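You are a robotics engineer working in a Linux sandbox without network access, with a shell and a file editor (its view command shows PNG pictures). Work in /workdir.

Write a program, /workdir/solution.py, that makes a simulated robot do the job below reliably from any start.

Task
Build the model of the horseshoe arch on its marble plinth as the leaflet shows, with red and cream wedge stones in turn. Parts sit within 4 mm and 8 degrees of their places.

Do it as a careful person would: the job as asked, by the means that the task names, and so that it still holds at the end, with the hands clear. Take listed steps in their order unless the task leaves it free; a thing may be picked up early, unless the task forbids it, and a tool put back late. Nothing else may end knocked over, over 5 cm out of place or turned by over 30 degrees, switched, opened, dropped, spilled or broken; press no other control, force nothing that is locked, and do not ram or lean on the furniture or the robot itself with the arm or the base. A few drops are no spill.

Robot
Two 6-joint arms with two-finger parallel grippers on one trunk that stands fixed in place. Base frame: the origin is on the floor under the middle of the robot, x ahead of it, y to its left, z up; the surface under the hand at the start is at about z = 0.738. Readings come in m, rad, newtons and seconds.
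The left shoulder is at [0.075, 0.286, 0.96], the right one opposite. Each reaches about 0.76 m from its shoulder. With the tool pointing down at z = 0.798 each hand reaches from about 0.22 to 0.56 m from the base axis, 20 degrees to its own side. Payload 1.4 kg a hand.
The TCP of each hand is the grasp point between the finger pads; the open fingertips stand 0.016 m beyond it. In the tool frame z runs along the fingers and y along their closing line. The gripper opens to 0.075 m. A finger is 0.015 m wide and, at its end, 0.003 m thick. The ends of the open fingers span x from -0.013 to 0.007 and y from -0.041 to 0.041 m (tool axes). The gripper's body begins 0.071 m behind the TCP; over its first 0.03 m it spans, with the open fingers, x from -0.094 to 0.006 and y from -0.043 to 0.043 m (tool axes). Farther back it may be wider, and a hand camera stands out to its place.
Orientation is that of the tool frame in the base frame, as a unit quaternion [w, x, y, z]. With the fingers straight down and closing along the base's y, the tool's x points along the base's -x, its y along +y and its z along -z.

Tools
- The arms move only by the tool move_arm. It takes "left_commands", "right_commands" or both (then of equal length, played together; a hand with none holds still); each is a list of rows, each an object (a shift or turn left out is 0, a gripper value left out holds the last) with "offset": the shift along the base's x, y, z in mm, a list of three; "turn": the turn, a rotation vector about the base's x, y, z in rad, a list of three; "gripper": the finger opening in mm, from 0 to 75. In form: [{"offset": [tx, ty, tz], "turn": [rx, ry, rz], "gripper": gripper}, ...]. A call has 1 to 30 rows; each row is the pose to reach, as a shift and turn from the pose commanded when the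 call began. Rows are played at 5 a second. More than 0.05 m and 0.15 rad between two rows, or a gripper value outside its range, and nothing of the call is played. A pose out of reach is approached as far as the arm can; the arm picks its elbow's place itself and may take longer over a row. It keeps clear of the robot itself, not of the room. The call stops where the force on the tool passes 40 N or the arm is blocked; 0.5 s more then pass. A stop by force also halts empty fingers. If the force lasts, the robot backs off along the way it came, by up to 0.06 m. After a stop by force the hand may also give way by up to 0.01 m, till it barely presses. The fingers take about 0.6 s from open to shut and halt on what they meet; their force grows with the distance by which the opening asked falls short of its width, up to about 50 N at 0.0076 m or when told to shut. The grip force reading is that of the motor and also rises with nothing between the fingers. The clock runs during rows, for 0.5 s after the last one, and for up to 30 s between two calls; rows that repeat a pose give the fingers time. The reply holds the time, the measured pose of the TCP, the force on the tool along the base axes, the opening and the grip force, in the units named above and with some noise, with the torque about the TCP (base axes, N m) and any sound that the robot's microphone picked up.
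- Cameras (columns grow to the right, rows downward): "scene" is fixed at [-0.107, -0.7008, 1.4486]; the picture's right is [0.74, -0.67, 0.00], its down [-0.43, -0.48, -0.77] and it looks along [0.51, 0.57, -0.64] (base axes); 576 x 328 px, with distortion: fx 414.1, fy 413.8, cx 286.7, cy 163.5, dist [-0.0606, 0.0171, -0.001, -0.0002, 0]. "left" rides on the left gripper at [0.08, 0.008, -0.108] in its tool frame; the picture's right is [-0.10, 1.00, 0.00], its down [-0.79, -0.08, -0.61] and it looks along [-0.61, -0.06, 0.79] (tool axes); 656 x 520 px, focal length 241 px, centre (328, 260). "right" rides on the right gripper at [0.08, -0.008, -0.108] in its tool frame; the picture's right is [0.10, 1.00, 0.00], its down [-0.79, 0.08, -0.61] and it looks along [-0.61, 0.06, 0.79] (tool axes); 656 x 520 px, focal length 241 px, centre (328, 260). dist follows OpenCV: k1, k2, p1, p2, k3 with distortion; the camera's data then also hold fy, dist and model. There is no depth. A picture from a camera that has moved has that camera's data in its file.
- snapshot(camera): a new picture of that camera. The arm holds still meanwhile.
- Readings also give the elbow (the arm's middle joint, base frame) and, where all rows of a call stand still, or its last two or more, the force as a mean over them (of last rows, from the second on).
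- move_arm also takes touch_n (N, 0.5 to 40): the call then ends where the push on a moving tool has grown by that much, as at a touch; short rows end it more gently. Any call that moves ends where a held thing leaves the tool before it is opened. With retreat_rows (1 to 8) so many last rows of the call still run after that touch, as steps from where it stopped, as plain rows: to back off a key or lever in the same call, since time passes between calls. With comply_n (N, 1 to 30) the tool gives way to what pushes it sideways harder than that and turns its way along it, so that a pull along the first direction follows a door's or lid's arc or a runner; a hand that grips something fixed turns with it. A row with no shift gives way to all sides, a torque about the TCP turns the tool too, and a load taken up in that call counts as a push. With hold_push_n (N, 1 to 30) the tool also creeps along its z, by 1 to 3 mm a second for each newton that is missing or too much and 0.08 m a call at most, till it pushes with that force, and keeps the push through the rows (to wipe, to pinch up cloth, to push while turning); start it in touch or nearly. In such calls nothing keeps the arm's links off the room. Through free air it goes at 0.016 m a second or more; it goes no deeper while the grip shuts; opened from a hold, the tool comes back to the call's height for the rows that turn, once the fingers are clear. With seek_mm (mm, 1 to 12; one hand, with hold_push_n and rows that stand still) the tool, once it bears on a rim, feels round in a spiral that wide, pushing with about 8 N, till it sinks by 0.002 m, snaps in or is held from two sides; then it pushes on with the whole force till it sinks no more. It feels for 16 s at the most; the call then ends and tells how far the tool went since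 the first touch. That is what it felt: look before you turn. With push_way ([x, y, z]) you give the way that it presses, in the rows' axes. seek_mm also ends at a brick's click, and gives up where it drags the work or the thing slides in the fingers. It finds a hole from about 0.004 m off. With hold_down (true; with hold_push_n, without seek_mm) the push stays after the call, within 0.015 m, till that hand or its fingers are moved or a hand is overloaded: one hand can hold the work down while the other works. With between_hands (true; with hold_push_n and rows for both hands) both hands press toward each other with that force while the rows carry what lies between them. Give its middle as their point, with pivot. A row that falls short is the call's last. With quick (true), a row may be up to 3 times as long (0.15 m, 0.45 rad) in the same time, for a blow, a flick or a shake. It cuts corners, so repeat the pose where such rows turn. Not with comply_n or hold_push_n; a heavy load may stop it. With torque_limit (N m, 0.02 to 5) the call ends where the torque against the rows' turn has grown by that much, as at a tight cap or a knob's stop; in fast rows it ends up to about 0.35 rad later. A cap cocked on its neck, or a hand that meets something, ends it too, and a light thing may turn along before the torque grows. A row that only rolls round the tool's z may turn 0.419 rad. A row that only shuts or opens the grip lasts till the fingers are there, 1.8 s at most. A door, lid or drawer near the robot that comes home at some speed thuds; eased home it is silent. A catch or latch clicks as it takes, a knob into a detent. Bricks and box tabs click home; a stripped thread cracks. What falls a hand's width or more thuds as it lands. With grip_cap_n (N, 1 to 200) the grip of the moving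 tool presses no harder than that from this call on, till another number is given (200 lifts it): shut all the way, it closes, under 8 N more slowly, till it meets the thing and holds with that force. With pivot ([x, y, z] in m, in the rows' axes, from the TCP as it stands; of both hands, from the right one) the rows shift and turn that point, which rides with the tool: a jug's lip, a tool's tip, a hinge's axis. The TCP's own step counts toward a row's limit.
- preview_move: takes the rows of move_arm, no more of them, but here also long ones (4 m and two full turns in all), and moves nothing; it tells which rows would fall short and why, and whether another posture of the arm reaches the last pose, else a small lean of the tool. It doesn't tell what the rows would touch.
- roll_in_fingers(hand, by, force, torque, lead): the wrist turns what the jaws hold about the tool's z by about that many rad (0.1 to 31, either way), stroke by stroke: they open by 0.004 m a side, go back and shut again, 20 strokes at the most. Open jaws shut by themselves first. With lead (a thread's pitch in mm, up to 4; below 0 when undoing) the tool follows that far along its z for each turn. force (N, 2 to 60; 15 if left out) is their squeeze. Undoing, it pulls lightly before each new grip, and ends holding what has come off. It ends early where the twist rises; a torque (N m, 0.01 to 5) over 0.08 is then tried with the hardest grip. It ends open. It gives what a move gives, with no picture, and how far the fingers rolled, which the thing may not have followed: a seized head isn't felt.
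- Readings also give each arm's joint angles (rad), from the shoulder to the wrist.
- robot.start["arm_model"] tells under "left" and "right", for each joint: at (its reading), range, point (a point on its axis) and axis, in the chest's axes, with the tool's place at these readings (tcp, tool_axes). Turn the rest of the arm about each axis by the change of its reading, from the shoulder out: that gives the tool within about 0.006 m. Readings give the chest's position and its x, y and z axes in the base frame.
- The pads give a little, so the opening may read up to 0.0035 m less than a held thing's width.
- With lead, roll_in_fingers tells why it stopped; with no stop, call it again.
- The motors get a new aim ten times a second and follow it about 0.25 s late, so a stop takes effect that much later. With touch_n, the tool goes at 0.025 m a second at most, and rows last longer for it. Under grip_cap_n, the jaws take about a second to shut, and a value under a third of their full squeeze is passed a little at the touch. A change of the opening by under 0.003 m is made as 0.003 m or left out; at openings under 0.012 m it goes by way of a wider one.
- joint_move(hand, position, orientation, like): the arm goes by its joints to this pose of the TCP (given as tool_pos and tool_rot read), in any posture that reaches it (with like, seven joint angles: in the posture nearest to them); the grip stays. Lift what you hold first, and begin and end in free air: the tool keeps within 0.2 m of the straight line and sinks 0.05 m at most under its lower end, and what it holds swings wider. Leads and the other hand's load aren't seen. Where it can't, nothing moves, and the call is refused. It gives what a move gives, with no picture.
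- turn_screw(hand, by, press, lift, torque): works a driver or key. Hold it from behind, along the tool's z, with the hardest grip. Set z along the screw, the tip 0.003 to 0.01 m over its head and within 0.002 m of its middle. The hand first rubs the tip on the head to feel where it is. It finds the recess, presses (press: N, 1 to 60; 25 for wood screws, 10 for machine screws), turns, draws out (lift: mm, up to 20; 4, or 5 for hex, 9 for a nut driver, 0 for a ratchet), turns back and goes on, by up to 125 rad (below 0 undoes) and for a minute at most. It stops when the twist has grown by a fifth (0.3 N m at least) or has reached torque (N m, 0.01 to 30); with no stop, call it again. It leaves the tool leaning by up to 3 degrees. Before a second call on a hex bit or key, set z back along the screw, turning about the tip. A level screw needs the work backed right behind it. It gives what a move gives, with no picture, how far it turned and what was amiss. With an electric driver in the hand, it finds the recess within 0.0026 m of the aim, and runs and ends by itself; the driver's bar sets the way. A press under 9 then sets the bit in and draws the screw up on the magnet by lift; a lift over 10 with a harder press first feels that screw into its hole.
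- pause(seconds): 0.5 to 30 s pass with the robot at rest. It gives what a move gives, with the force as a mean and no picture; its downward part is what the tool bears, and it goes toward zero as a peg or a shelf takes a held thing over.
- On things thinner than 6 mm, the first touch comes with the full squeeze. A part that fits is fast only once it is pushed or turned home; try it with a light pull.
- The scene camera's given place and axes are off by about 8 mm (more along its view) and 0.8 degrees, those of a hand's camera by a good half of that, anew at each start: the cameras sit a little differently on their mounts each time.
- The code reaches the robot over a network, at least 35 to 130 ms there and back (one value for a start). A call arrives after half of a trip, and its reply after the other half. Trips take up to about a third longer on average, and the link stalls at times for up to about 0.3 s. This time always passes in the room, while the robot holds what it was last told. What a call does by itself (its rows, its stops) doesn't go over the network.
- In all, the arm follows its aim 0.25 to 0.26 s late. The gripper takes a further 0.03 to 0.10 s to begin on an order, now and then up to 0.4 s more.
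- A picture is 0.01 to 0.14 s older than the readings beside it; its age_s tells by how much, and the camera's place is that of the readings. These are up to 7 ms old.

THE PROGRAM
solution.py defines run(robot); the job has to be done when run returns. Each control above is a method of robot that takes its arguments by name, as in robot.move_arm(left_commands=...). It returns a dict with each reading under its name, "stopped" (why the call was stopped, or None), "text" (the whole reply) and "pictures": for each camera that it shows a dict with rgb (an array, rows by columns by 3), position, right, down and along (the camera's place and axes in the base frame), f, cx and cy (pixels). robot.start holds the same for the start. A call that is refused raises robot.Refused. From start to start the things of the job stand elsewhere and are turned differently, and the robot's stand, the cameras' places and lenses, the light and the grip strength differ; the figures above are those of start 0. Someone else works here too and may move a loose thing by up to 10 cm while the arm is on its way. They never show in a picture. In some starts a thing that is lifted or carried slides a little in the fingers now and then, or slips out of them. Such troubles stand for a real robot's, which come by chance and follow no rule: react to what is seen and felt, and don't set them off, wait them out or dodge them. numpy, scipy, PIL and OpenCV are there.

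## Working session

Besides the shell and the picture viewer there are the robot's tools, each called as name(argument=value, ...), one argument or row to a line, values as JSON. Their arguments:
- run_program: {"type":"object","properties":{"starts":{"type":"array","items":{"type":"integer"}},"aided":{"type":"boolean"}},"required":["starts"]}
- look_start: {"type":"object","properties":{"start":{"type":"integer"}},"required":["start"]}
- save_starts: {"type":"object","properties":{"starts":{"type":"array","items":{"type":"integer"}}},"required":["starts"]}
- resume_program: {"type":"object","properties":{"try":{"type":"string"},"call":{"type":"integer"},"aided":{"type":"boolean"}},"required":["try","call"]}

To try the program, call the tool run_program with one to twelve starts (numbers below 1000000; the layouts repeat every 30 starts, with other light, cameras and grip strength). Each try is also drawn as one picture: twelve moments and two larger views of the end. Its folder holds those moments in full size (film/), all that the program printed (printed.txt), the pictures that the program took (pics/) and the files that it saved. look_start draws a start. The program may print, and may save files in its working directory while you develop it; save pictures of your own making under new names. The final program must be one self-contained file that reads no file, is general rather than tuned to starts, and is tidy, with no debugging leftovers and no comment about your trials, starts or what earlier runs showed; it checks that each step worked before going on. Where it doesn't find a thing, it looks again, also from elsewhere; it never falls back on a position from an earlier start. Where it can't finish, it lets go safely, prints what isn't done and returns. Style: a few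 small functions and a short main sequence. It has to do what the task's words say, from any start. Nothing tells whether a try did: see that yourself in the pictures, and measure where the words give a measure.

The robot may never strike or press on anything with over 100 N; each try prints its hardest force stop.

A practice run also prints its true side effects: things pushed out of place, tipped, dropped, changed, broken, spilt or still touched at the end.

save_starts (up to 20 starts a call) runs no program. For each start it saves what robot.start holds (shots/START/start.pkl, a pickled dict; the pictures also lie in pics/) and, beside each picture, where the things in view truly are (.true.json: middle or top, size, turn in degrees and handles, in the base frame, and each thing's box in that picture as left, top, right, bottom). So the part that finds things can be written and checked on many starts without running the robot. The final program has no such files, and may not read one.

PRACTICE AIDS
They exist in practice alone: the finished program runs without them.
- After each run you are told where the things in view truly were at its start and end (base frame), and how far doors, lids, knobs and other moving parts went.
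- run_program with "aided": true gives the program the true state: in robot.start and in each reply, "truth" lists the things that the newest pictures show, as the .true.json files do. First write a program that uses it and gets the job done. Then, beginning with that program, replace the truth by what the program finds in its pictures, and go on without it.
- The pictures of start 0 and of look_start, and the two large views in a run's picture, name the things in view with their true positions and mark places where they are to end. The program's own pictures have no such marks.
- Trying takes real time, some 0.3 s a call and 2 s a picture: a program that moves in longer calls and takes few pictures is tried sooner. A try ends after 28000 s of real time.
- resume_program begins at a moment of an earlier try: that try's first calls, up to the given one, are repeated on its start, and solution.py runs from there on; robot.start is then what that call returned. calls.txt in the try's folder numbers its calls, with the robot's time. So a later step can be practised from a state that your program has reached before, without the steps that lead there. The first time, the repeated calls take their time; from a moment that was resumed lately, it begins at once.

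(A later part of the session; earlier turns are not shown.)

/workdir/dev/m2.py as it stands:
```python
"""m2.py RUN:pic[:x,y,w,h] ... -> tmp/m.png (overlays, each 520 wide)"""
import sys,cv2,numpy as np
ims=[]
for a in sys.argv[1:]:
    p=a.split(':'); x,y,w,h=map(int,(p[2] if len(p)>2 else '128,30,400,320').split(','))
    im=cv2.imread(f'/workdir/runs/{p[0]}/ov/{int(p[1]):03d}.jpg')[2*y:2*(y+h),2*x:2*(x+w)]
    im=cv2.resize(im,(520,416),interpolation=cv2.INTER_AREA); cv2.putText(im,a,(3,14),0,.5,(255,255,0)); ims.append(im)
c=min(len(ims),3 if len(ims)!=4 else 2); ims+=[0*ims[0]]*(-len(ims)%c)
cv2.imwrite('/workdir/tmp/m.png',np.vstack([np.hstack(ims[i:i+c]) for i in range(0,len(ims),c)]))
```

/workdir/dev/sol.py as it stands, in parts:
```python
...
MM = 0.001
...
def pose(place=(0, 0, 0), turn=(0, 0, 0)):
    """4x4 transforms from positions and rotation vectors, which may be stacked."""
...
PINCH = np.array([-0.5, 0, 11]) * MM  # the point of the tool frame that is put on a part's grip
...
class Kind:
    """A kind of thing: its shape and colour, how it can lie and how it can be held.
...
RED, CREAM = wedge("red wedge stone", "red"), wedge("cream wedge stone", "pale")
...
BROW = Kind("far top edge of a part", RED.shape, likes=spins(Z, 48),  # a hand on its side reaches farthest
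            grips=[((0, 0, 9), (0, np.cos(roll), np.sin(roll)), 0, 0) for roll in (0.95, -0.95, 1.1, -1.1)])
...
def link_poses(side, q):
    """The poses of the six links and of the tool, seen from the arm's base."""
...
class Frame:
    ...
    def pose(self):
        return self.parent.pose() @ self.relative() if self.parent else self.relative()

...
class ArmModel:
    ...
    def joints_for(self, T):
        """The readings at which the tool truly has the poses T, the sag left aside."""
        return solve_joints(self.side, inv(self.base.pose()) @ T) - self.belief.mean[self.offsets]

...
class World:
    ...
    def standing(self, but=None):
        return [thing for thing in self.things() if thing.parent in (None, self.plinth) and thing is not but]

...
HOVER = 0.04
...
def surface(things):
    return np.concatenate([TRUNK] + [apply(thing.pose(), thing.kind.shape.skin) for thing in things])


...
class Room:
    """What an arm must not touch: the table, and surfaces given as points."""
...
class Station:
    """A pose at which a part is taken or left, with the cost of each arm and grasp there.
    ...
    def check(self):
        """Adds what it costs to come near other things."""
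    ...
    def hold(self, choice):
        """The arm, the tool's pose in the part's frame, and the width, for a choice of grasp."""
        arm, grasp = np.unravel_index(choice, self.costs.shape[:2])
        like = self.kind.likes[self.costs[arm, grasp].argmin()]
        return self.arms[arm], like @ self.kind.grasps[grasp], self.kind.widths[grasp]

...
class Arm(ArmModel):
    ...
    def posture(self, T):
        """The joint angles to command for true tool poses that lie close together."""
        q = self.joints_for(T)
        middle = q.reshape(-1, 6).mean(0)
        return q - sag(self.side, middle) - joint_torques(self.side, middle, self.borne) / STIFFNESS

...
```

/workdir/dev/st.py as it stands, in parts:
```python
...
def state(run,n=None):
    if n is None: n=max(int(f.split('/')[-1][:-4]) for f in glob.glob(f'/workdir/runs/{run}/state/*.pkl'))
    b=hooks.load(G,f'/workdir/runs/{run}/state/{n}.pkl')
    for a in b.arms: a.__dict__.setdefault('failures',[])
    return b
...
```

```bash
cd /workdir; cut -c1-260 runs/052_start25/log.txt
```

```text
 770  1554    1  == advance
 770  1554    1  inspect [right] 
 770  1554    1   look_at [475.  77. 950.] [right] [ 227.   88. 1008.] 
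 772  1556    2    pic1 r off [ 1.2 -0.1 -2.7] [-7.  8.  7.] w43.6 n18 mar 0.71/0.2 red 0.77/0.7 cre 0.93/0.9  
 772  1556    2    arch s8[-0.,-0.8,0.3]1m107 s9[0.6,-0.3,0.2]1m67 s10[-0.2,-1.7,0.5]1m82 s11[-0.5,-0.7,-0.5]0m90 s12[0.7,-1.5,0.1]0m83 s13[-0.4,-0.7,-0.8]1m89 s14[0.4,-1.4,-0.3]0m87 s15[0.1,-0.8,-0.8]0m93 s16[-0.,-1.4,-0.4]0m82 s17[0.4,-1.3,-0.9]1m78
 772  1556    2  inspect [left] 
 772  1556    2   look_at [475.  77. 950.] [left] [ 227.   88. 1008.] 
 775  1566    3    pic2 l off [0.  0.  1.1] [2. 2. 1.] w43.6 n18 mar 1.00/0.1 red 0.72/0.6 cre 0.57/0.7  
 775  1566    3    arch s8[-0.,-0.8,0.3]0m120 s9[0.5,-1.,,0.4]0m88 s10[0.2,-1.,-0.1]1m81 s11[-0.4,-1.1,-0.4]0m84 s12[0.4,-0.9,-0.4]1m84 s13[-0.3,-1.2,-0.7]0m83 s14[0.4,-1.,-0.8]0m88 s15[0.1,-1.,-0.7]0m90 s16[0.5,-0.8,-1.6]3m93 s17[-0.2,-1.2,-0.9]1m80
 775  1566    3  look_at [476.  78. 738.] 
 777  1569    4   pic3 l off [-2.3 -2.1 -0. ] [ 4. -5. -1.] w43.6 n18 mar 0.91/0.5 cre 0.79/0.6 red 0.84/0.7 LOW shaft[479. 150.] 
 777  1569    4  push_plinth 0.112 0.02105 
 777  1569    4   push St(floor [409. -32. 740.]) marble[476.  78.] [29. -1.  0.] 
 780  1579    5    pic4 r off [1.2 0.7 3.5] [ 1. -1. -6.] w0.0 n18 mar 0.46/0.4 sha 0.77/1.0 foo 0.69/0.8 LOW capital[473.   6.] 
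 782  1584    5    pic5 r off [0.  0.2 0.5] [ 1.  0. -2.] w0.0 n18 mar 0.35/0.3 foo 0.74/0.9 sha 0.80/0.5  
 795  1606    5    !! SETBACK the arm fell short
 795  1606    5  PRINT Setback: the arm fell short
 795  1606    5  look_at [476.  78. 738.] 
 798  1616    6   pic6 l off [-0.4 -0.4  2.1] [-3. -1.  4.] w43.6 n18 mar 0.90/0.5 cre 0.12/0.6 cre 0.10/0.4 LOW cream[497.  97.] shaft[489. 144.] shaft[514.   2.] red[488. 145.] red[501.  73.] foot[514.   2.] foot[489. 144.] 
 798  1616    6  push_plinth -0.112 0.045 
 798  1616    7   push St(floor [422. 172. 740.]) marble[502.  73.] [52.  9.  0.] 
 800  1620    7    pic7 l off [ 1.2 -1.3  2. ] [ 2. -3.  1.] w0.0 n18 mar 0.49/0.4 sha 0.72/1.0 foo 0.64/0.8 LOW capital[490. 144.] 
 802  1625    8    pic8 l off [ 0.1 -1.  -0.7] [ 2.  3. -1.] w0.0 n18 mar 0.49/0.3 foo 0.76/0.9 sha 0.87/0.4  
 814  1644    8    -> [87. 18.  0.]
 814  1644    8  look_at [534.  91. 738.] 
 814  1644    8  look_at [534.  91. 738.] 
 814  1644    8  look_at [534.  91. 738.] 
 814  1644    8  look_at [534.  91. 738.] 
 814  1644    8  push_plinth 0.112 0.045 
 814  1644    8   push St(floor [445.  -1. 740.]) marble[534.  91.] [ 51. -14.   0.] 
 817  1655    9    pic9 r off [0.7 0.2 4.2] [ 0. -2. -4.] w0.0 n18 mar 0.50/0.5 sha 0.72/1.0 foo 0.73/0.8 LOW capital[526.   4.] 
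 817  1655    9    !! SETBACK the marble plinth is not where it was
 817  1655    9  PRINT Setback: the marble plinth is not where it was
 817  1655    9  look_at [531.  76. 738.] 
 817  1655    9  look_at [531.  76. 738.] 
 817  1655    9  look_at [531.  76. 738.] 
 817  1655    9  look_at [531.  76. 738.] 
 817  1655    9  push_plinth 0.112 0.0223 
 817  1655   10   push St(floor [463. -33. 740.]) marble[531.  76.] [30. -2.  0.] 
 819  1658   10    pic10 r off [2.  3.4 4.2] [-0. -7. -3.] w0.0 n18 mar 0.53/0.5 sha 0.67/1.0 foo 0.69/0.8 LOW capital[527.   3.] 
 821  1662   10    pic11 r off [ 0.7 -0.5  0.3] [-2. -0. -2.] w0.0 n18 mar 0.45/0.2 foo 0.80/1.0 sha 0.84/0.5  
 833  1682   10    -> [ 50. -11.   0.]
 833  1682   10  look_at [547.  62. 738.] 
 833  1682   10  look_at [547.  62. 738.] 
 833  1682   10  look_at [547.  62. 738.] 
 833  1682   10  look_at [547.  62. 738.] 
 833  1682   10  push_plinth -0.112 0.045 
 833  1682   11   push St(floor [466. 161. 740.]) marble[547.  62.] [52.  9.  0.] 
 836  1692   12    pic12 l off [1.3 0.7 2. ] [ 3. -3.  9.] w0.0 n18 mar 0.46/0.4 sha 0.74/1.0 foo 0.66/0.8 LOW capital[543. 140.] 
 836  1692   12    !! SETBACK the marble plinth is not where it was
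 836  1692   12  PRINT Setback: the marble plinth is not where it was
 836  1692   12  look_at [553.  68. 738.] 
 836  1692   12  look_at [553.  68. 738.] 
 836  1692   12  look_at [553.  68. 738.] 
 836  1692   12  look_at [553.  68. 738.] 
 836  1692   12  push_plinth -0.112 0.045 
 836  1692   12   push St(floor [476. 171. 740.]) marble[553.  68.] [52.  7.  0.] 
 838  1697   12    pic13 l off [ 2.1 -1.5  1.7] [-7. -4.  2.] w0.0 n18 mar 0.78/0.4 sha 0.50/0.5 foo 0.75/0.7  
 840  1702   12    pic14 l off [-0.4 -1.8  0. ] [-2.  4. -1.] w0.0 n18 mar 0.76/0.3 foo 0.79/0.7 sha 0.46/0.5  
 842  1706   13    pic15 l off [-0.3  0.2 -0.2] [-1.  5.  0.] w0.0 n18 mar 0.80/0.3 foo 0.79/0.7 sha 0.44/0.5  
 854  1724   13    -> [51.  8.  0.]
 854  1724   13  look_at [569.  75. 738.] 
 854  1724   13  look_at [569.  75. 738.] 
 854  1724   13  look_at [569.  75. 738.] 
 854  1724   13  look_at [569.  75. 738.] 
 854  1724   13  inspect 
 854  1724   13   look_at [568.  75. 949.] [left right] [ 320.  102. 1008.] 
 856  1729   13    pic16 l off [ 1.5  0.7 -2.2] [11.  6. -1.] w0.0 n18 mar 1.05/0.1 red 0.93/0.8 cre 0.60/0.7 LOW cream[571.   8.] red[572.  25.] red[578. 119.] 
 856  1729   14   look_at [573.  72. 948.] [left right] [ 326.   86. 1008.] 
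 858  1731   15    pic17 l off [ 1.3  1.5 -0.9] [9. 2. 7.] w0.0 n18 mar 1.06/0.1 cre 0.87/0.7 red 0.95/0.8  
 858  1731   16   look_at [573.  61. 940.] [left right] [ 327.   86. 1008.] 
 860  1735   16    pic18 l off [-0.4 -1.8 -2.1] [ 1. -2.  3.] w0.0 n18 mar 0.94/0.4 cre 0.74/0.7 red 0.63/0.9 LOW cream[579. 139.] 
 860  1735   16   look_at [569.  -0. 919.] [left right] [ 327.   86. 1008.] 
 862  1737   16    pic19 l off [ 1.6  1.  -0.3] [5. 4. 1.] w0.0 n18 mar 1.06/0.2 cre 0.85/0.7 red 0.65/0.6  
 862  1737   17    arch s8[-0.7,-2.3,0.5]1m116 s9[-0.4,-3.6,1.2]1m45 s10[-5.2,-1.6,0.9]1m67 s11[2.6,-4.4,-4.2]6m80 s12[-3.6,-0.5,-1.3]17m78 s13[3.6,-2.6,-3.7]4m65 s14[-2.3,-1.4,-2.3]1m56 s15[4.3,-2.8,-1.8]4m85 s16[-3.3,-1.6,-1.2]2m66 s17[-0.7,-1.8,-0.6]1m87
 862  1737   17  PRINT Not in place: red wedge stone, cream wedge stone, cream wedge stone, red wedge stone, red wedge stone, cream wedge stone, cream wedge stone
 862  1737   17  END seat 0 foot [ 0.4 -0.4 -0.1] 0.1
 862  1737   17  END seat 1 foot [-0.2 -0.3 -0.3] 0.5
 862  1737   17  END seat 2 shaft [ 0.3 -0.5 -0.1] 0.1
 862  1737   17  END seat 3 shaft [-0.5 -0.1 -0.4] 0.2
 862  1737   17  END seat 4 capital [-0.1 -0.4 -0.2] 0.3
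 862  1737   17  END seat 5 capital [ 0.  -0.3 -0.5] 0.0
 862  1737   17  END seat 6 springer [ 0.4  0.2 -0.4] 0.7
 862  1737   17  END seat 7 springer [-0.4 -0.3 -0.4] 0.4
 862  1737   17  END seat 8 tympanum [-0.8 -2.4  0.5] 1.0
 862  1737   17  END seat 9 red [-0.4 -3.6  1.2] 0.5
 862  1737   17  END seat 10 red [-5.2 -1.6  0.9] 1.3
 862  1737   17  END seat 11 cream [ 2.6 -4.4 -4.2] 5.6
 862  1737   17  END seat 12 cream [-3.6 -0.5 -1.3] 17.1
 862  1737   17  END seat 13 red [ 3.6 -2.6 -3.7] 4.1
 862  1737   17  END seat 14 red [-2.3 -1.4 -2.3] 1.5
 862  1737   17  END seat 15 cream [ 4.3 -2.8 -1.8] 3.8
 862  1737   17  END seat 16 cream [-3.3 -1.6 -1.2] 1.6
 862  1737   17  END seat 17 red [-0.7 -1.8 -0.6] 0.5
```

View /workdir/runs/052_start25/film.png

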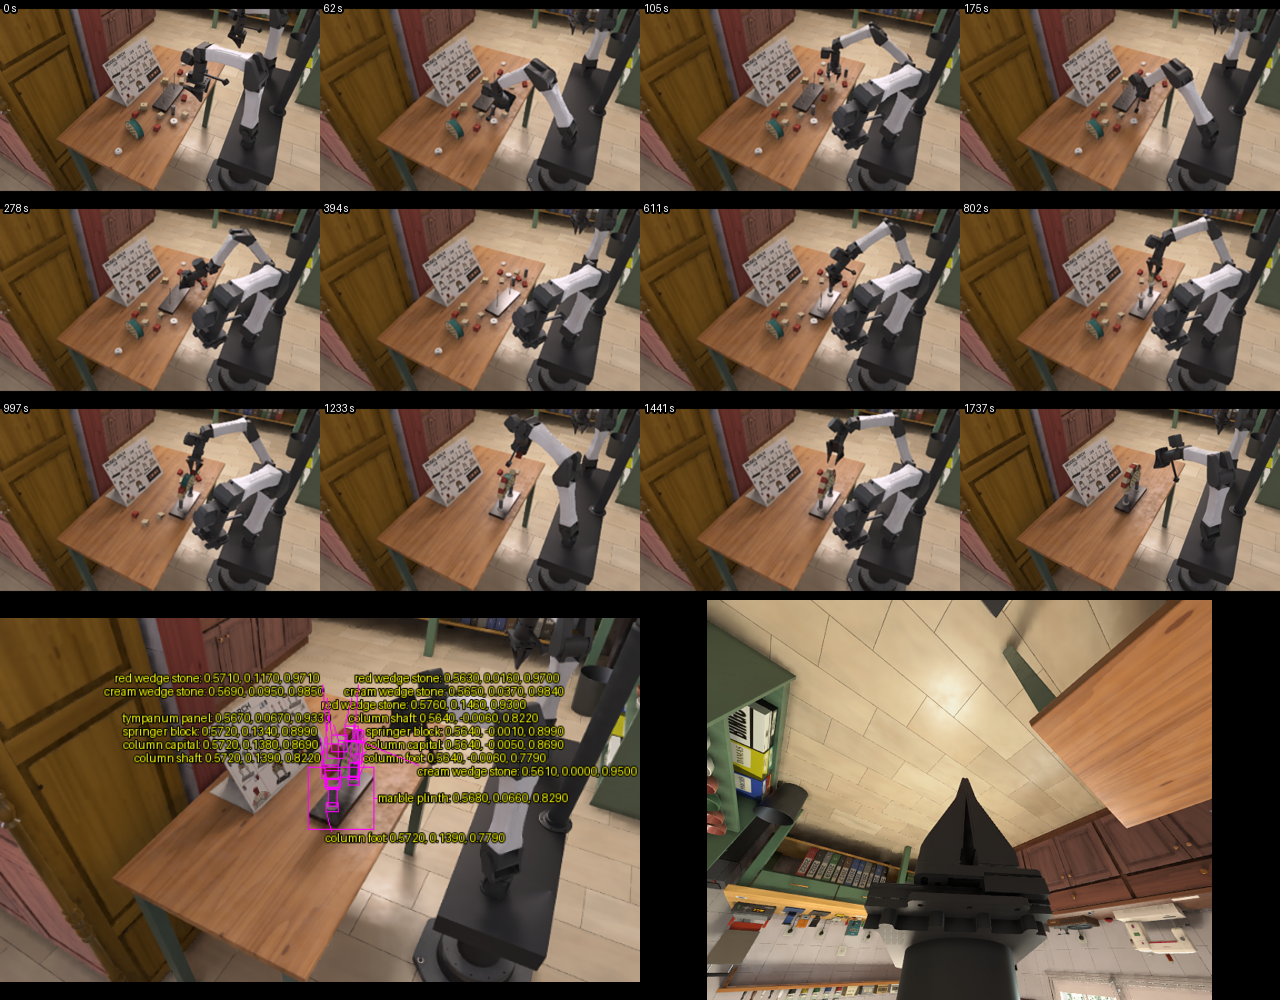

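```bash
cd /workdir/dev; export OMP_NUM_THREADS=1; cat rp.py; python rp.py 052_start25 780 815 | cut -c1-220
```

```text
"""rp.py RUN from to: per call: rows, commanded shift, reached shift, force, width"""
from ctl import *
import sys
run,a,b=sys.argv[1],int(sys.argv[2]),int(sys.argv[3])
st,L=replies(run); last=st
np.set_printoptions(precision=0,suppress=True,linewidth=200)
for n,name,kw,r in L:
    if name!='move_arm': continue
    h='left' if 'left_commands' in kw else 'right'; rows=kw[h+'_commands']
    if a<=n<=b:
        I=lambda v:np.rint(v).astype(int)
        print(n,h[0],len(rows),'cmd',I(rows[-1]['offset']),'got',I((np.array(r[h+'_tool_pos'])-last[h+'_tool_pos'])*1e3),'at',I(np.array(r[h+'_tool_pos'])*1e3),'F',I(r[h+'_force']),'w%.1f'%(r[h+'_width']*1e3),(r['stopped'] or '')[:200],[l for l in r['text'].split('\n') if 'sound' in l or 'hear' in l] or '')
    last=r
781 r 21 cmd [ 20  -1 -41] got [ 19  -1 -43] at [403 -38 770] F [1 0 0] w0.0  
783 r 4 cmd [ 1 -1  1] got [ 0 -1 -1] at [403 -39 769] F [ 1  0 -1] w0.0  
784 r 4 cmd [12 -1  0] got [8 0 1] at [411 -39 770] F [-2  0  4] w0.0  
785 r 4 cmd [13  0  2] got [ 1 -1  0] at [412 -40 771] F [-6 -1  2] w0.0  
786 r 4 cmd [14  0  6] got [1 0 0] at [413 -40 771] F [-3 -1  4] w0.0  
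787 r 4 cmd [14  0  7] got [ 1 -1  0] at [414 -40 771] F [-4  0  4] w0.0  
788 r 4 cmd [13  0  8] got [1 0 0] at [415 -41 771] F [-9  0  1] w0.0  
789 r 4 cmd [13 -1  8] got [1 0 0] at [416 -41 771] F [-11  -2   4] w0.0  
790 r 4 cmd [13 -1  9] got [1 0 0] at [416 -41 771] F [-11  -1   4] w0.0  
791 r 4 cmd [13 -1  9] got [ 1 -1  0] at [417 -42 771] F [-13  -1   4] w0.0  
792 r 4 cmd [12 -2  9] got [90 -5 43] at [507 -47 814] F [-2 -1 -1] w0.0  
793 r 18 cmd [-13  -3 -58] got [25 13  4] at [532 -34 818] F [-6 -6  8] w0.0  
794 r 10 cmd [25 14 48] got [-9 -2 -4] at [523 -36 815] F [-5 -5  1] w0.0  
795 r 7 cmd [-29  -1  37] got [-22  -2  32] at [501 -38 847] F [ 2  0 -2] w0.0  
796 r 22 cmd [-320 -478  188] got [-315 -475  195] at [ 185 -513 1042] F [1 0 0] w0.0  
797 l 14 cmd [ 180 -370  -17] got [ 179 -370  -15] at [ 374  128 1025] F [ 6 -1  3] w43.6  
799 l 14 cmd [  17   43 -216] got [  19   43 -216] at [392 172 809] F [ 0 -1  1] w0.0  
801 l 21 cmd [ 21   3 -40] got [ 19   3 -42] at [411 175 767] F [-1  0  1] w0.0  
803 l 4 cmd [0 1 1] got [1 0 0] at [412 175 767] F [ 2  0 -1] w0.0  
804 l 6 cmd [12  2  0] got [6 2 1] at [418 177 768] F [-2  1  2] w0.0  
805 l 4 cmd [13  2  2] got [ 1  0 -1] at [420 177 768] F [-7 -2  2] w0.0  
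806 l 4 cmd [14  2  5] got [0 0 0] at [420 177 768] F [-8 -2  0] w0.0  
807 l 4 cmd [14  2  7] got [1 1 0] at [420 178 768] F [-5  0  1] w0.0  
808 l 4 cmd [14  3  7] got [1 0 0] at [421 178 768] F [-9 -1  4] w0.0  
809 l 4 cmd [14  3  7] got [1 0 0] at [422 178 768] F [-9 -1  2] w0.0  
810 l 4 cmd [13  3  8] got [4 2 1] at [426 180 769] F [-12  -2   0] w0.0  
811 l 4 cmd [13  3  6] got [74 12 28] at [500 192 798] F [-2  0 -2] w0.0  
812 l 16 cmd [-19  -2 -43] got [  9   2 -14] at [509 195 784] F [-9  1  8] w0.0  
813 l 2 cmd [-8 -3 -1] got [ 0 -1  0] at [509 194 784] F [4 2 5] w0.0  
814 l 7 cmd [-20  -3  40] got [-36  -6  23] at [473 188 806] F [ 3  0 -1] w0.0  
815 l 20 cmd [-277  311  233] got [-278  311  233] at [ 195  499 1040] F [-1 -1 -3] w0.0  
```

```bash
cd /workdir/dev; export OMP_NUM_THREADS=1; python m2.py 052_start25:5 052_start25:6 052_start25:8 052_start25:17
```

```text
(no output)
```

View /workdir/tmp/m.png

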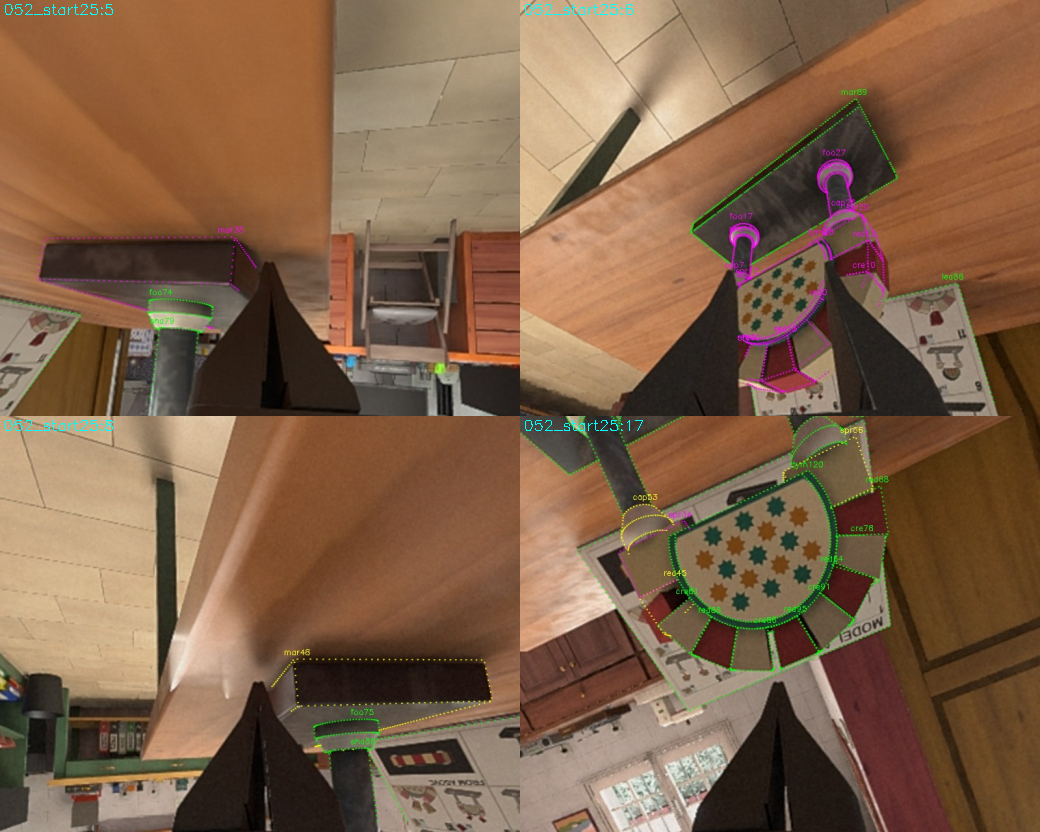

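```bash
cd /workdir/dev; export OMP_NUM_THREADS=1; cat src/50_planning.py; python rp.py 052_start25 820 854 | cut -c1-120
```

```text
# ---------------------------------------------------------------- planning

GAPE = 14 * MM  # how much wider than a part the fingers open
HOVER = 0.04
TRANSFER_COST = 3
NEAR_HOME = 0.043  # how far from where it stood the plinth may be left
TRUNK = np.concatenate([skin(box(*extent).reshape(-1, 3), 0.012) for extent in (  # beam, post and shoulders
    ((60, 166), (-432, 432), (780, 877)), ((60, 95), (-25, 25), (877, 1300)),
    ((40, 100), (250, 350), (877, 1025)), ((40, 100), (-350, -250), (877, 1025)))])
HAND_BALLS = np.array([(x, y, -83, 12) for x in (-83, -64, -44, -24, -5) for y in (-40, -20, 0, 20, 40)]
                      + [(x, 0, -73, 3) for x in range(-92, 5, 5)]
                      + [(-44, 0, z, 34) for z in (-115, -145, -175)]
                      + [(x, 0, -124, 12) for x in (0, 20, 40, 60)]
                      + [(86, y, -117, 19) for y in (-20, 0, 20)]) * MM
HAND_CORNERS = np.r_[HAND_BALLS[[0, 4, 20, 24, -3, -1]], grid((5.5, -6), (18, -18), [16], [0]) * MM,
                     grid([-95], (18, -18), [-51], [2]) * MM]
SIGHT = np.linspace((0.08, 0, -0.108), PINCH, 30)[4:-4]  # the line from the camera to the fingertips


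def finger_balls(width, opening):
    """Points (x, y, z, radius) on the fingers in all places from one opening to the other."""
    corners = np.roll(FINGER_SIDE, 1, 0)[:7] * MM
    line = np.concatenate([np.linspace(a, b, int(norm(b - a) / (4 * MM)) + 1, endpoint=False)
                           for a, b in zip(corners, corners[1:])])
    x, z, thick = line[(line[:, 1] > -0.016) | (np.arange(len(line)) % 2 == 0)].T
    layers = np.linspace(width / 2 + 0 * thick, opening / 2 + thick, 3)
    return np.concatenate([np.c_[x, s * y, z, 2 * MM * (z < -0.016)] for y in layers for s in (1, -1)])


def arm_balls(links):
    """Centres and radii of balls round the forearm and the wrist."""
    places = {2: [(-0.03, 0, 0), (-0.06, 0, 0.06), (-0.06, 0, 0.11), (-0.06, 0, 0.16), (-0.06, 0, 0.2)],
              3: [(0, 0, 0), (-0.04, 0, 0.035), (-0.062, 0, WRIST)]}
    centres = np.concatenate([apply(links[:, i], points) for i, points in places.items()], 1)
    return centres, np.full(centres.shape[1], 0.044)


def leeway(q):
    return np.minimum(q - LOWEST, HIGHEST - q).min(-1)


def surface(things):
    return np.concatenate([TRUNK] + [apply(thing.pose(), thing.kind.shape.skin) for thing in things])


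def arm_surface(arm):
    links = arm.links_now()
    centres = np.r_[arm_balls(links[None])[0][0], apply(links[-1], HAND_BALLS[:, :3]), links[:, :3, 3]]
    return (centres[:, None] + 0.05 * unit(RANDOM.normal(size=(60, 3)))).reshape(-1, 3)


class Room:
    """What an arm must not touch: the table, and surfaces given as points."""

    def __init__(self, *surfaces):
        self.tree = cKDTree(np.concatenate(surfaces), leafsize=32)

    def clearance(self, links, balls, enough):
        """For each posture, the gap between the room and the arm with these balls on its tool.

        Where the tool is the only link given, only the hand is checked.
        """
        gap = np.full(len(links), float(enough))
        hand = [HAND_BALLS[-10:], HAND_BALLS[25:-10], HAND_BALLS[:25], balls[::5], balls]
        for group in [None] * (links.shape[1] > 1) + hand:
            for some in np.array_split(np.flatnonzero(gap > 0), len(gap) // 500 + 1):
                centres, radii = arm_balls(links[some]) if group is None else (
                    apply(links[some, -1], group[:, :3]), group[:, 3])
                distance = self.tree.query(centres, eps=0.03, distance_upper_bound=enough + radii.max())[0]
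                height = (centres[..., 2] - TABLE) * np.where(radii > 0, 1, 2.2)  # fingertips may go lower
                gap[some] = np.minimum(gap[some], (np.minimum(distance, height) - radii).min(1))
        return gap.clip(min=0)

    def blinds(self, tools):
        """For each tool pose, whether the room keeps the camera from seeing the fingertips."""
        return np.isfinite(self.tree.query(apply(tools, SIGHT), distance_upper_bound=3 * MM)[0]).any(1)


def route(arm, room, start, goal, balls):
    """Joint postures from start to goal, by way of a raised posture near each, or None."""
    def raised(q):
        T = arm.links(q)[-1]
        inward = unit((arm.socket - T)[:3, 3] * (1, 1, 0))
        shifts = grid([0.03, 0.07, 0.12, 0.18, 0.25, 0.32], [0, 0.12]) @ [Z, inward]
        return [q, *arm.joints_for(moved(T, shifts)).clip(LOWEST + 0.08, HIGHEST - 0.08)]

    def leg(a, b):
        ends = link_poses(arm.side, np.array([a, b]))
        length = norm(ends[0, -1, :3, 3] - ends[1, -1, :3, 3]) + 0.1 * norm(b - a)
        gap = room.clearance(arm.links(np.linspace(a, b, int(length / 0.012) + 2)), balls, 0.035)
        floor = np.clip(min(gap[0] if a is start else 1, gap[-1] if b is goal else 1) - 1.5 * MM, None, 8 * MM)
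        return length * (1 + 25 * np.mean((1 - gap / 0.035) ** 2)) if gap.min() > floor else np.inf

    best = (np.inf, None)
    firsts, lasts = [(leg(start, a), a) for a in raised(start)], [(leg(b, goal), b) for b in raised(goal)]
    for (up, a), (down, b) in sorted(product(firsts, lasts), key=lambda pair: pair[0][0] + pair[1][0]):
        if up + down + 0.2 * norm(b - a) < best[0]:
            best = min(best, (up + leg(a, b) + down, [start, a, b, goal]), key=lambda way: way[0])
    return best[1]


class Station:
    """A pose at which a part is taken or left, with the cost of each arm and grasp there.

    The shifts lead in from free air.  The owner is the part that is taken, or the seat.  A wide
    station is turned against its part, which the fingers turn square as they shut from wide open.
    """

    def __init__(self, kind, T, arms, room, shifts=(HOVER * Z, 0 * Z), cost=0, owner=None, wide=False):
        self.kind, self.pose, self.arms, self.room = kind, T, arms, room
        self.shifts, self.owner, self.wide, self.checked = np.array(shifts), owner, wide, False
        self.again = self  # the station at which the part is taken after it was left here
        tools = T @ kind.likes @ kind.grasps[:, None]
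        usable = tools[..., 2, 2] < -0.2
        if isinstance(owner, Seat):
            usable = (tools[..., 2, 2] < 0.3) & (kind.costs[:, None] < 2)
        usable &= (tools[..., 2, :3] @ HAND_CORNERS[:, :3].T - HAND_CORNERS[:, 3]).min(2) + tools[..., 2, 3] > (
            TABLE + MM - self.shifts[:, 2].min())
        self.costs = np.full((len(arms), *usable.shape), np.inf, np.float32)
        for costs, arm in zip(self.costs, arms):
            q = arm.joints_for(self.path(tools[usable]))
            free, needed = leeway(q).min(0), 0.04 * kind.margins[usable.nonzero()[0]]
            costs[usable] = np.where(free > needed, 2 * np.exp(-free.clip(0) / 0.1), np.inf)
            costs[usable] += (0.7 / q[..., 2].min(0)) ** 4  # a stretched arm is unsteady
            failures = sum(np.exp(-(((tools - failed) * (3, 3, 3, 30)) ** 2).sum((2, 3))) for failed in arm.failures)
            costs += failures * (1 + failures)
        tilt = np.arccos(-tools[..., 2, 2].clip(-1, 1))
        self.costs += cost + TRANSFER_COST / 2 + kind.costs[:, None] + 0.4 * tilt ** 2
        if isinstance(owner, Thing) and not owner.parent:  # rather than try on, the part is shoved
            self.costs[self.costs > 20] = np.inf

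    def path(self, tools):
        return tools + (pose(self.shifts) - np.eye(4))[:, None]

    def check(self):
        """Adds what it costs to come near other things."""
        for (costs, arm), width in product(zip(self.costs, self.arms), set(self.kind.widths)):
            grasp, like = np.nonzero(np.isfinite(costs) & (self.kind.widths == width)[:, None])
            if len(grasp) and not self.checked:
                tools = self.path(self.pose @ self.kind.likes[like] @ self.kind.grasps[grasp])
                q = solve_joints(arm.side, inv(arm.base.pose()) @ tools)
                links = arm.base.pose() @ link_poses(arm.side, q.reshape(-1, 6))
                balls = finger_balls(OPEN, OPEN) if self.wide else finger_balls(width, width + GAPE * bool(width))
                gap = self.room.clearance(links, balls, 12 * MM).reshape(q.shape[:2]).min(0)
                spare = gap / MM - 1.3 - 1.2 * self.kind.margins[grasp]
                costs[grasp, like] += np.where(spare > 0, 2.5 * (1 - gap / (12 * MM)) ** 3 + np.exp(-spare), np.inf)
                if isinstance(self.owner, Seat) and not self.kind.round:
                    costs[grasp, like] += 1.5 * self.room.blinds(links[-len(grasp):, -1])
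        self.checked = True
        return self

    def hold(self, choice):
        """The arm, the tool's pose in the part's frame, and the width, for a choice of grasp."""
        arm, grasp = np.unravel_index(choice, self.costs.shape[:2])
        like = self.kind.likes[self.costs[arm, grasp].argmin()]
        return self.arms[arm], like @ self.kind.grasps[grasp], self.kind.widths[grasp]

    def blame(self, choice):
        """Makes later plans avoid this choice of grasp here."""
        arm, grasp, _ = self.hold(choice)
        arm.failures.append(self.pose @ grasp)


def cheapest_chain(layers):
    """The cheapest way through one station of each layer, as cost, stations and grasps."""
    def leave_and_take(station):
        return station.costs.min(2).ravel(), station.again.costs.min(2).ravel()

    if not all(layers):
        return np.inf, [], []
    tables = {id(layer): np.array([leave_and_take(station) for station in layer]) for layer in layers}
    while True:
        total, trail = np.zeros(len(layers[0])), []
        for before, after in zip(layers, layers[1:]):
            taken = total[:, None] + tables[id(before)][:, 1]
            left = taken.min(0) + tables[id(after)][:, 0]
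            total = left.min(1)
            trail.append((taken.argmin(0), left.argmin(1)))
        if np.isinf(total.min()):
            return np.inf, [], []
        picks, choices = [total.argmin()], []
        for origin, choice in reversed(trail):
            choices.insert(0, choice[picks[0]])
            picks.insert(0, origin[choices[0]])
        if all(layer[i].checked for layer, i in zip(layers, picks)):
            return total.min(), [layer[i] for layer, i in zip(layers, picks)], choices
        for layer, i in zip(layers, picks):
            if not layer[i].checked:
                layer[i].check().again.check()
                tables[id(layer)][i] = leave_and_take(layer[i])


def floor_space(world):
    """A function that tells how much free table there is round points, where the things were laid out."""
    taken = cKDTree(np.concatenate([surface(world.standing()), *world.reserved])[::3, :2])
    return lambda points: np.minimum(taken.query(points[:, :2])[0], world.inside(points) + 0.045)


def free_spots(world, space):
    """Roomy places on the table that do not lie behind the plinth."""
    cells = world.cells[::3, ::3].reshape(-1, 3) * (1, 1, 0)
    x, y, _ = (cells - world.plinth.middle()).T
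    room, spots = space(cells) * (x < np.abs(y) - 0.18), []
    while len(spots) < 20 and room.max() > 0.04:
        spots.append(cells[room.argmax()])
        room[norm(cells - spots[-1], axis=1) < 0.06] = 0
    return spots


def stops_for(world, arms, kind, rests, tips=(), gap=0.5 * MM):
    """Stations at which a part can be let go on the table: in these resting poses, or tipped from the first."""
    room, space, stops = Room(surface(world.standing())), floor_space(world), []
    ways = [(rest, rest) for rest in rests]
    ways += [(kind.resting(-(pose(turn=tip * Y) @ rests[0])[2, :3]), rests[0]) for tip in tips]
    for (rank, spot), (i, (left, rest)) in product(enumerate(free_spots(world, space)), enumerate(ways)):
        cost = min(i, 1) + 0.02 * rank + np.exp((np.min(world.ground, 0)[0] - spot[0]) / 0.04)
        for T in pose(spot) @ spins(Z, 1 if kind.round and abs(left[2, 2]) > 0.99 else 12):
            if space(apply(T @ left, kind.shape.skin[::5])).min() > 0.014:
                stops.append(Station(kind, T @ left, arms, room, (HOVER * Z, gap * Z), cost))
                if gap > MM or left is not rest:
                    stops[-1].again = Station(kind, T @ rest, arms, room, cost=cost)
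    return stops


def sources_for(arms, part, others, shift=0 * Z):
    """Stations at which a part can be taken from the table among these surfaces: square on, or else askew."""
    T, middle, stations = moved(part.pose(), shift), part.middle() + shift, []
    askew = [turn for turn in span(0.6, 0.15) if turn and not part.kind.round]
    for turns, leans, bearable in (([0], [0], 4.5), (askew, [0], 8), ([0], (-1, 1), 8), (askew, (-1, 1), 0)):
        room = turns and Room(others, *[apply(T, part.kind.shape.skin)] * any(turns))
        stations += [Station(part.kind, pose(middle, 0.035 * lean * Y) @ pose(turn=turn * Z) @ pose(-middle) @ T,
                             arms, room, cost=abs(lean) + bool(turn) + 6 * abs(turn), owner=part, wide=bool(turn))
                     for turn, lean in product(turns, leans)]
        if any(station.check().costs.min() < bearable for station in stations):
            break
    return stations


def source_in_hand(arms, part):
    """The station of a part that a hand holds already."""
    kind = part.kind.held_by(inv(part.relative()), part.parent.width)
    station = Station(kind, part.pose(), arms, None, owner=part)
    station.costs[:], station.checked = np.inf, True
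    station.costs[arms.index(part.parent), -1] = 0
    return station


def plan_transfer(world, arms, parts, seats):
    """The stations and grasps by which one of the parts gets to a seat, or with no seats aside."""
    sources, axes = [], world.plinth.pose()[:3, :3].T
    for part in parts:
        others = surface(world.standing(part))
        if part.parent in arms:
            sources.append(source_in_hand(arms, part))
        elif part.parent:
            sources += [Station(part.kind, part.pose(), arms, Room(others), (shifts - shifts[-1]) @ axes, owner=part)
                        for shifts, _ in part.seat.ways[:1]]
        else:
            sources += sources_for(arms, part, others)
    kind, room = sources[0].kind, Room(surface(t for t in world.standing() if not t.parent or t not in parts))
    goals = [Station(kind, world.plinth.pose() @ seat.local, arms, room, shifts @ axes, cost, seat)
             for seat in seats for shifts, cost in seat.ways]
    best = cheapest_chain([sources, goals])
    usual = kind.rests[:2 if parts[0].kind in STONES else 1]
    tips = () if kind.round or parts[0].kind is TYMPANUM else (0.25, -0.25)
    for ways in ((usual,), (kind.rests[:kind.steady] if world.upset else usual, tips), (usual, (), 4 * MM)):
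        stops = []
        for count in (1, 2, 3) if any(np.isfinite(source.costs.min()) for source in sources) else ():
            if best[0] > (count + 1.5) * TRANSFER_COST:
                stops = stops or stops_for(world, arms, kind, *ways)
                layers = [sources] + [stops] * count + [goals] * bool(seats)
                best = min(best, cheapest_chain(layers), key=lambda plan: plan[0])
        if best[1]:
            break
    return best[1:]


def cost_to_take(arms, part, others, shift=0 * Z):
    return min(station.check().costs.min() for station in sources_for(arms, part, others, shift))


def plan_shove(world, arms, part):
    """A station beside a part or over its far edge, and the shift by which shut fingers bring it within grasp."""
    others, body = surface(world.standing(part)), apply(part.pose(), part.kind.shape.skin)
    under, best = np.r_[part.middle()[:2], body[:, 2].min()], (np.inf, None, None)
    low_and_far = np.ptp(body[:, 2]) < 0.04 and min(norm(arm.socket[:2, 3] - under[:2]) for arm in arms) > 0.63
    room, beside, body = Room(others), Room(others, body), body[body[:, 2] > under[2] + 5 * MM]
    gap = min(room.tree.query(body)[0].min(), 4 * MM) - MM
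    for length, way in product((0.03, 0.06, 0.1, 0.14), spins(Z, 16)[:, :3, 0]):
        inside = world.inside(under + np.outer((0, length), way))
        if 60 * length > best[0] or inside[1] < min(inside[0], 0) or room.tree.query(
                np.linspace(body, body + length * way, 12)[:, ::4])[0].min() < gap:
            continue
        cost, shift = 60 * length + cost_to_take(arms, part, others, 0.8 * length * way), (length + 0.008) * way
        brow = body[(body @ (Z - way) - np.abs((body - under) @ np.cross(way, Z))).argmax()]
        holds = [(BESIDE, under + (((body - under) @ way).min() - 0.013) * way)]
        holds += [(BROW, brow - beyond * way) for beyond in (9 * MM, 4 * MM) if low_and_far]
        for rank, (kind, place) in enumerate(holds) if cost < best[0] else ():
            station = Station(kind, pose(place), arms, beside, cost=rank ** 2)
            if kind is BROW:  # the fingers have to slant down over the edge
                station.costs[:, (kind.likes @ kind.grasps[:, None])[..., :3, 2] @ (way + Z) > -1.25] = np.inf
            if cost + station.check().costs.min() - 4 < best[0]:
                path = (shift / 2, shift, shift + HOVER * Z)
                station.costs += Station(kind, pose(place), arms, room, path).check().costs
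                best = min(best, (cost + station.costs.min() - 6, station, shift), key=lambda plan: plan[0])
    return best[1:]


def blockers(world, arms, part):
    """Loose parts that have to go before this one can be taken."""
    staying = [thing for thing in world.standing() if thing not in world.loose()]
    going = []
    if np.isfinite(cost_to_take(arms, part, surface(staying))):
        for other in sorted(world.loose(), key=lambda other: -norm(other.middle() - part.middle()))[:-1]:
            far = norm(other.middle() - part.middle()) > 0.3
            free = far or np.isfinite(cost_to_take(arms, part, surface(staying + [other])))
            (staying if free else going).append(other)
    return going


def free_grasps(steps):
    """For each seat from the springers on, the tool poses that the model itself leaves free."""
    ground = pose((1, 0, TABLE))
    built, result = [apply(ground, PLINTH.shape.skin)], []
    for step in steps:
        room = Room(*built)
        for seat in step:
            kind = seat.kind
            built.append(apply(ground @ seat.local, kind.shape.skin))
            if not kind.round:
                tools = (seat.local @ kind.likes @ kind.grasps[kind.costs < 1.2, None]).reshape(-1, 4, 4)
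                tools = tools + (pose(seat.ways[-1][0]) - np.eye(4))[:, None]
                balls = finger_balls(kind.widths[0], kind.widths[0] + GAPE)
                gap = room.clearance(ground @ tools[-1, :, None], balls, 4 * MM)
                result.append(tools[0, (gap > 3 * MM) & (tools[0, :, 2, 2] < 0.3)])
    return result


def sweep(start, goal):
    """Points of the table that the plinth passes over between two poses."""
    slab = PLINTH.shape.skin[PLINTH.shape.skin[:, 2] < 2 * MM][::3]
    return np.linspace(apply(start, slab), apply(goal, slab), 5)[1:].reshape(-1, 3)


def plan_stand(world, arms, home, grasps):
    """A pose in which the arms reach all seats of the plinth, or None if it may stay.

    If at all possible it is so close to the plinth's home that the plinth can be left there.
    """
    def awkwardness(T):
        return sum(8 / (0.1 + sum((leeway(arm.joints_for(T @ tools)) > 0.07).sum() for arm in arms)) ** 1.5
                   for tools in grasps)

    stands = [(moved(home, (x, y, 0), turn * Z), abs(turn) + 5 * abs(y))
              for x, y, turn in grid(span(0.042, 0.0105)[:5], span(0.042, 0.021), span(0.36, 0.06))
              if np.hypot(x, y) < NEAR_HOME]
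    stands += [(home @ pose(-y * Y), 8 + 20 * y) for y in np.arange(0.06, 0.18, 0.01)
               if world.inside(apply(home, [-y * Y]))[0] > 0]
    now, leaflet = world.plinth.pose(), cKDTree(surface([world.leaflet])[:, :2])
    best = (awkwardness(now) - 1.5, None)
    for T, cost in stands:
        if cost < best[0] and leaflet.query(sweep(now, T)[:, :2])[0].min() > 0.008:
            cost += awkwardness(T) + 0.4 * len(in_the_way(world, sweep(now, T)))
            best = min(best, (cost, T), key=lambda stand: stand[0])
    return best[1]


def in_the_way(world, points):
    tree = cKDTree(points[:, :2])
    return [part for part in world.loose()
            if tree.query(apply(part.pose(), part.kind.shape.corners)[:, :2])[0].min() < 0.012]


def viewpoint(world, arms, point, used, ideal=None):
    """An arm and a tool pose that show the point, not from where it was looked at before.

    The camera comes near the ideal place; with none it looks down from a forearm's length.
    """
    room, best = Room(surface(world.standing())), (np.inf, None, None)
    for arm in arms:
        turn, radius, z = grid(span(0.9, 0.15), np.arange(0.14, 0.56, 0.04), (1, 1.05, 1.1, 1.15)).T
        outward = pose(turn=np.outer(turn, Z))[:, :3, :3] @ unit((point - arm.socket[:3, 3]) * (1, 1, 0))
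        eyes = arm.socket[:3, 3] * (1, 1, 0) + outward * radius[:, None] + np.outer(z, Z)
        rays = unit(point - eyes)
        right = unit(np.cross(Z + outward * 0.7, rays))
        cameras = pose(eyes)
        cameras[:, :3, :3] = np.stack([right, np.cross(rays, right), rays], 2)
        tools = cameras @ pose(turn=-0.36 * X) @ inv(arm.mount)
        q = arm.joints_for(tools)
        costs = 0.08 * norm(q - arm.q, axis=1) + (3 * np.abs(norm(point - eyes, axis=1) - 0.36) + rays[:, 2]
                                                  if ideal is None else 6 * norm(eyes - ideal, axis=1))
        for eye in used:
            costs += np.exp(-(norm(eyes - eye, axis=1) / 0.13) ** 2)
        safe = (tools[:, 2, 3] > 0.92) if world.leaflet else (tools[:, 2, 3] > 1.03) & (radius < 0.31)
        costs[~safe | (leeway(q) < 0.1) | (stretch(q - 0.1) > 0) | (eyes[:, 0] < 0.18)] = np.inf
        for i in np.argsort(costs):
            if costs[i] < best[0] and not world.hidden(point, eyes[i]) and room.clearance(
                    arm.links(q[i])[None], finger_balls(OPEN, OPEN), 0.05) >= 0.05:
                best = (costs[i], arm, tools[i])
    return best[1:]


820 r 21 cmd [ 20  -1 -40] got [ 19  -5 -44] at [457 -42 768] F [1 0 0] w0.0  
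822 r 4 cmd [ 1 -1  2] got [ 0 -1  0] at [457 -42 768] F [ 2  1 -1] w0.0  
823 r 6 cmd [12 -1  0] got [6 1 1] at [464 -42 769] F [-2  1  1] w0.0  
824 r 4 cmd [13 -1  3] got [1 0 0] at [464 -42 769] F [-1 -1  3] w0.0  
825 r 4 cmd [14 -1  7] got [ 1 -1  0] at [465 -43 769] F [-7 -2  2] w0.0  
826 r 4 cmd [13 -1  7] got [ 1 -1  0] at [466 -43 769] F [-7 -1  0] w0.0  
827 r 4 cmd [13 -2  8] got [1 0 0] at [467 -44 770] F [-9 -2  2] w0.0  
828 r 4 cmd [13 -2  9] got [1 0 0] at [468 -44 769] F [-11  -1   4] w0.0  
829 r 4 cmd [13 -2  9] got [0 0 0] at [468 -44 769] F [-10  -1   4] w0.0  
830 r 4 cmd [12 -3 10] got [40 -8 14] at [508 -53 783] F [-10  -3   2] w0.0  
831 r 14 cmd [-52   1 -53] got [10  7  1] at [518 -46 784] F [-3 -2  4] w0.0  
832 r 3 cmd [-9  2 -2] got [-6  2  0] at [512 -44 784] F [2 0 2] w0.0  
833 r 7 cmd [-20   0  40] got [-34  -8  21] at [478 -52 805] F [-6 -2  0] w0.0  
834 r 21 cmd [-295 -462  236] got [-292 -463  236] at [ 185 -515 1041] F [ 3 -3  3] w0.0  
835 l 20 cmd [ 242 -338 -233] got [ 242 -338 -231] at [437 162 809] F [-5  2  2] w0.0  
837 l 17 cmd [11  4  2] got [12  3  3] at [449 165 812] F [0 0 2] w0.0  
839 l 21 cmd [ 19   3 -40] got [ 17   3 -41] at [467 168 770] F [-1  0 -1] w0.0  
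841 l 14 cmd [0 0 0] got [0 2 0] at [467 169 770] F [-1  1 -1] w0.0  
843 l 4 cmd [0 1 1] got [1 0 0] at [467 169 770] F [ 6 -4 -2] w0.0  
844 l 4 cmd [12  2  0] got [ 6 -1  1] at [473 168 771] F [-2 -1  1] w0.0  
845 l 4 cmd [11  0  2] got [ 1  1 -1] at [473 169 770] F [-9  2  2] w0.0  
846 l 4 cmd [10 -1  5] got [1 0 0] at [474 169 770] F [-6 -2  1] w0.0  
847 l 4 cmd [10 -1  5] got [1 0 0] at [474 169 770] F [-9 -2  1] w0.0  
848 l 4 cmd [10 -1  6] got [0 0 0] at [475 168 770] F [-8 -4  1] w0.0  
849 l 4 cmd [10 -1  6] got [1 0 0] at [476 168 770] F [-6 -7  0] w0.0  
850 l 4 cmd [9 0 6] got [8 1 2] at [484 170 772] F [-15   2   4] w0.0  
851 l 4 cmd [11  2  3] got [34  6  7] at [519 176 780] F [ 0 -5  0] w0.0  
852 l 10 cmd [-32   7 -34] got [12 -3  5] at [531 173 784] F [ 4 -3  1] w0.0  
853 l 2 cmd [-8 -2 -1] got [-3 -1  0] at [528 172 784] F [ 3 -1  2] w0.0  
854 l 7 cmd [-20  -2  40] got [-37   1  23] at [491 172 807] F [-3  2  0] w0.0  
```

```bash
cd /workdir/dev; export OMP_NUM_THREADS=1; cat > t26.py <<'E'
from st import *
import sys
for run in ('051_start25','051_start1029','051_start1044','051_start1003','051_start65','051_start1009'):
  b=state(run); w=b.world; room=Room(surface(w.standing())); T=w.plinth.pose(); back=T[:3,1]
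  print(run,(T[:3,3]*1e3).round(),(b.home[:3,3]*1e3).round(),back,b.drawn_far)
  for x in (0.108,-0.108):
   for y in (-0.062,):
    for z in (2,):
      ss=[Station(BROW,T@pose((x,y,z*MM),t*Z),b.arms,room,(HOVER*Z-0.02*back,0*Z)) for t in (0,)]
      for s in ss:
        s.costs[:, (BROW.likes @ BROW.grasps[:, None])[..., :3, 2] @ (Z-Y) > -1.25] = np.inf
        s.check()
      c=sum(s.costs for s in ss); o=''
      if np.isfinite(c.min()):
        ss[0].costs=c; arm,g,_=ss[0].hold(c.min(2).argmin()); H=inv(T)@ss[0].pose@g; o=(arm.hand,H[:3,2],H[:3,0],np.degrees(arm.joints_for(T@H)).round())
      print(x,y,z,'%.1f'%(c.min()),o)
E
python t26.py
```

```text
051_start25 [476.  77. 738.] [594.  68. 738.] [ 1. -0.  0.] True
0.108 -0.062 2 inf 
-0.108 -0.062 2 inf 
051_start1029 [486.  42. 738.] [606.  44. 738.] [1. 0. 0.] True
0.108 -0.062 2 inf 
-0.108 -0.062 2 inf 
051_start1044 [485.  16. 738.] [633.  34. 738.] [1.  0.1 0. ] True
0.108 -0.062 2 inf 
-0.108 -0.062 2 inf 
051_start1003 [507. -27. 738.] [616. -11. 738.] [1.  0.1 0. ] True
0.108 -0.062 2 inf 
-0.108 -0.062 2 inf 
051_start65 [484. -24. 738.] [592. -11. 738.] [1.  0.1 0. ] True
0.108 -0.062 2 inf 
-0.108 -0.062 2 inf 
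051_start1009 [ 484. -245.  738.] [ 493. -245.  738.] [0.9 0.5 0. ] False
0.108 -0.062 2 inf 
-0.108 -0.062 2 inf 
```

```bash
cd /workdir/dev; export OMP_NUM_THREADS=1; cat > t26.py <<'E'
from st import *
import sys
for run in ('051_start25','051_start1029','051_start1003'):
  b=state(run); w=b.world; room=Room(surface(w.standing())); T=w.plinth.pose(); back=T[:3,1]
  print(run,(T[:3,3]*1e3).round(),(b.home[:3,3]*1e3).round(),back,b.drawn_far)
  for x in (0.108,-0.108):
   for roll in (0.45,0.6,0.75,0.9):
      K=Kind("f", RED.shape, grips=[((0, 0, 13), (0, np.cos(roll), np.sin(roll)), 0, 0)])
      ss=[Station(K,T@pose((x,-0.062,0),t*Z),b.arms,room,(HOVER*Z-0.02*back,0*Z)) for t in (0,)]
      pre=ss[0].costs.min()
      for s in ss: s.check()
      c=sum(s.costs for s in ss); o=''
      if np.isfinite(c.min()):
        ss[0].costs=c; arm,g,_=ss[0].hold(c.min(2).argmin()); H=inv(T)@ss[0].pose@g; o=(arm.hand,H[:3,2],H[:3,0],np.degrees(arm.joints_for(T@H)).round())
        arm.borne=[]; q0=arm.posture(T@H); arm.borne=[(6,PINCH,-13*back)]; q1=arm.posture(T@H); o+=(np.degrees(q1-q0).round(),((link_poses(arm.side,q1)[-1]-link_poses(arm.side,q0)[-1])[:3,3]*1e3).round()); arm.borne=[]
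      print(x,roll,'%.1f %.1f'%(pre,c.min()),*o)
E
python t26.py
```

```text
051_start25 [476.  77. 738.] [594.  68. 738.] [ 1. -0.  0.] True
0.108 0.45 inf inf
0.108 0.6 inf inf
0.108 0.75 inf inf
0.108 0.9 inf inf
-0.108 0.45 inf inf
-0.108 0.6 inf inf
-0.108 0.75 inf inf
-0.108 0.9 inf inf
051_start1029 [486.  42. 738.] [606.  44. 738.] [1. 0. 0.] True
0.108 0.45 inf inf
0.108 0.6 inf inf
0.108 0.75 inf inf
0.108 0.9 inf inf
-0.108 0.45 inf inf
-0.108 0.6 inf inf
-0.108 0.75 inf inf
-0.108 0.9 inf inf
051_start1003 [507. -27. 738.] [616. -11. 738.] [1.  0.1 0. ] True
0.108 0.45 inf inf
0.108 0.6 inf inf
0.108 0.75 inf inf
0.108 0.9 inf inf
-0.108 0.45 inf inf
-0.108 0.6 inf inf
-0.108 0.75 inf inf
-0.108 0.9 inf inf
```

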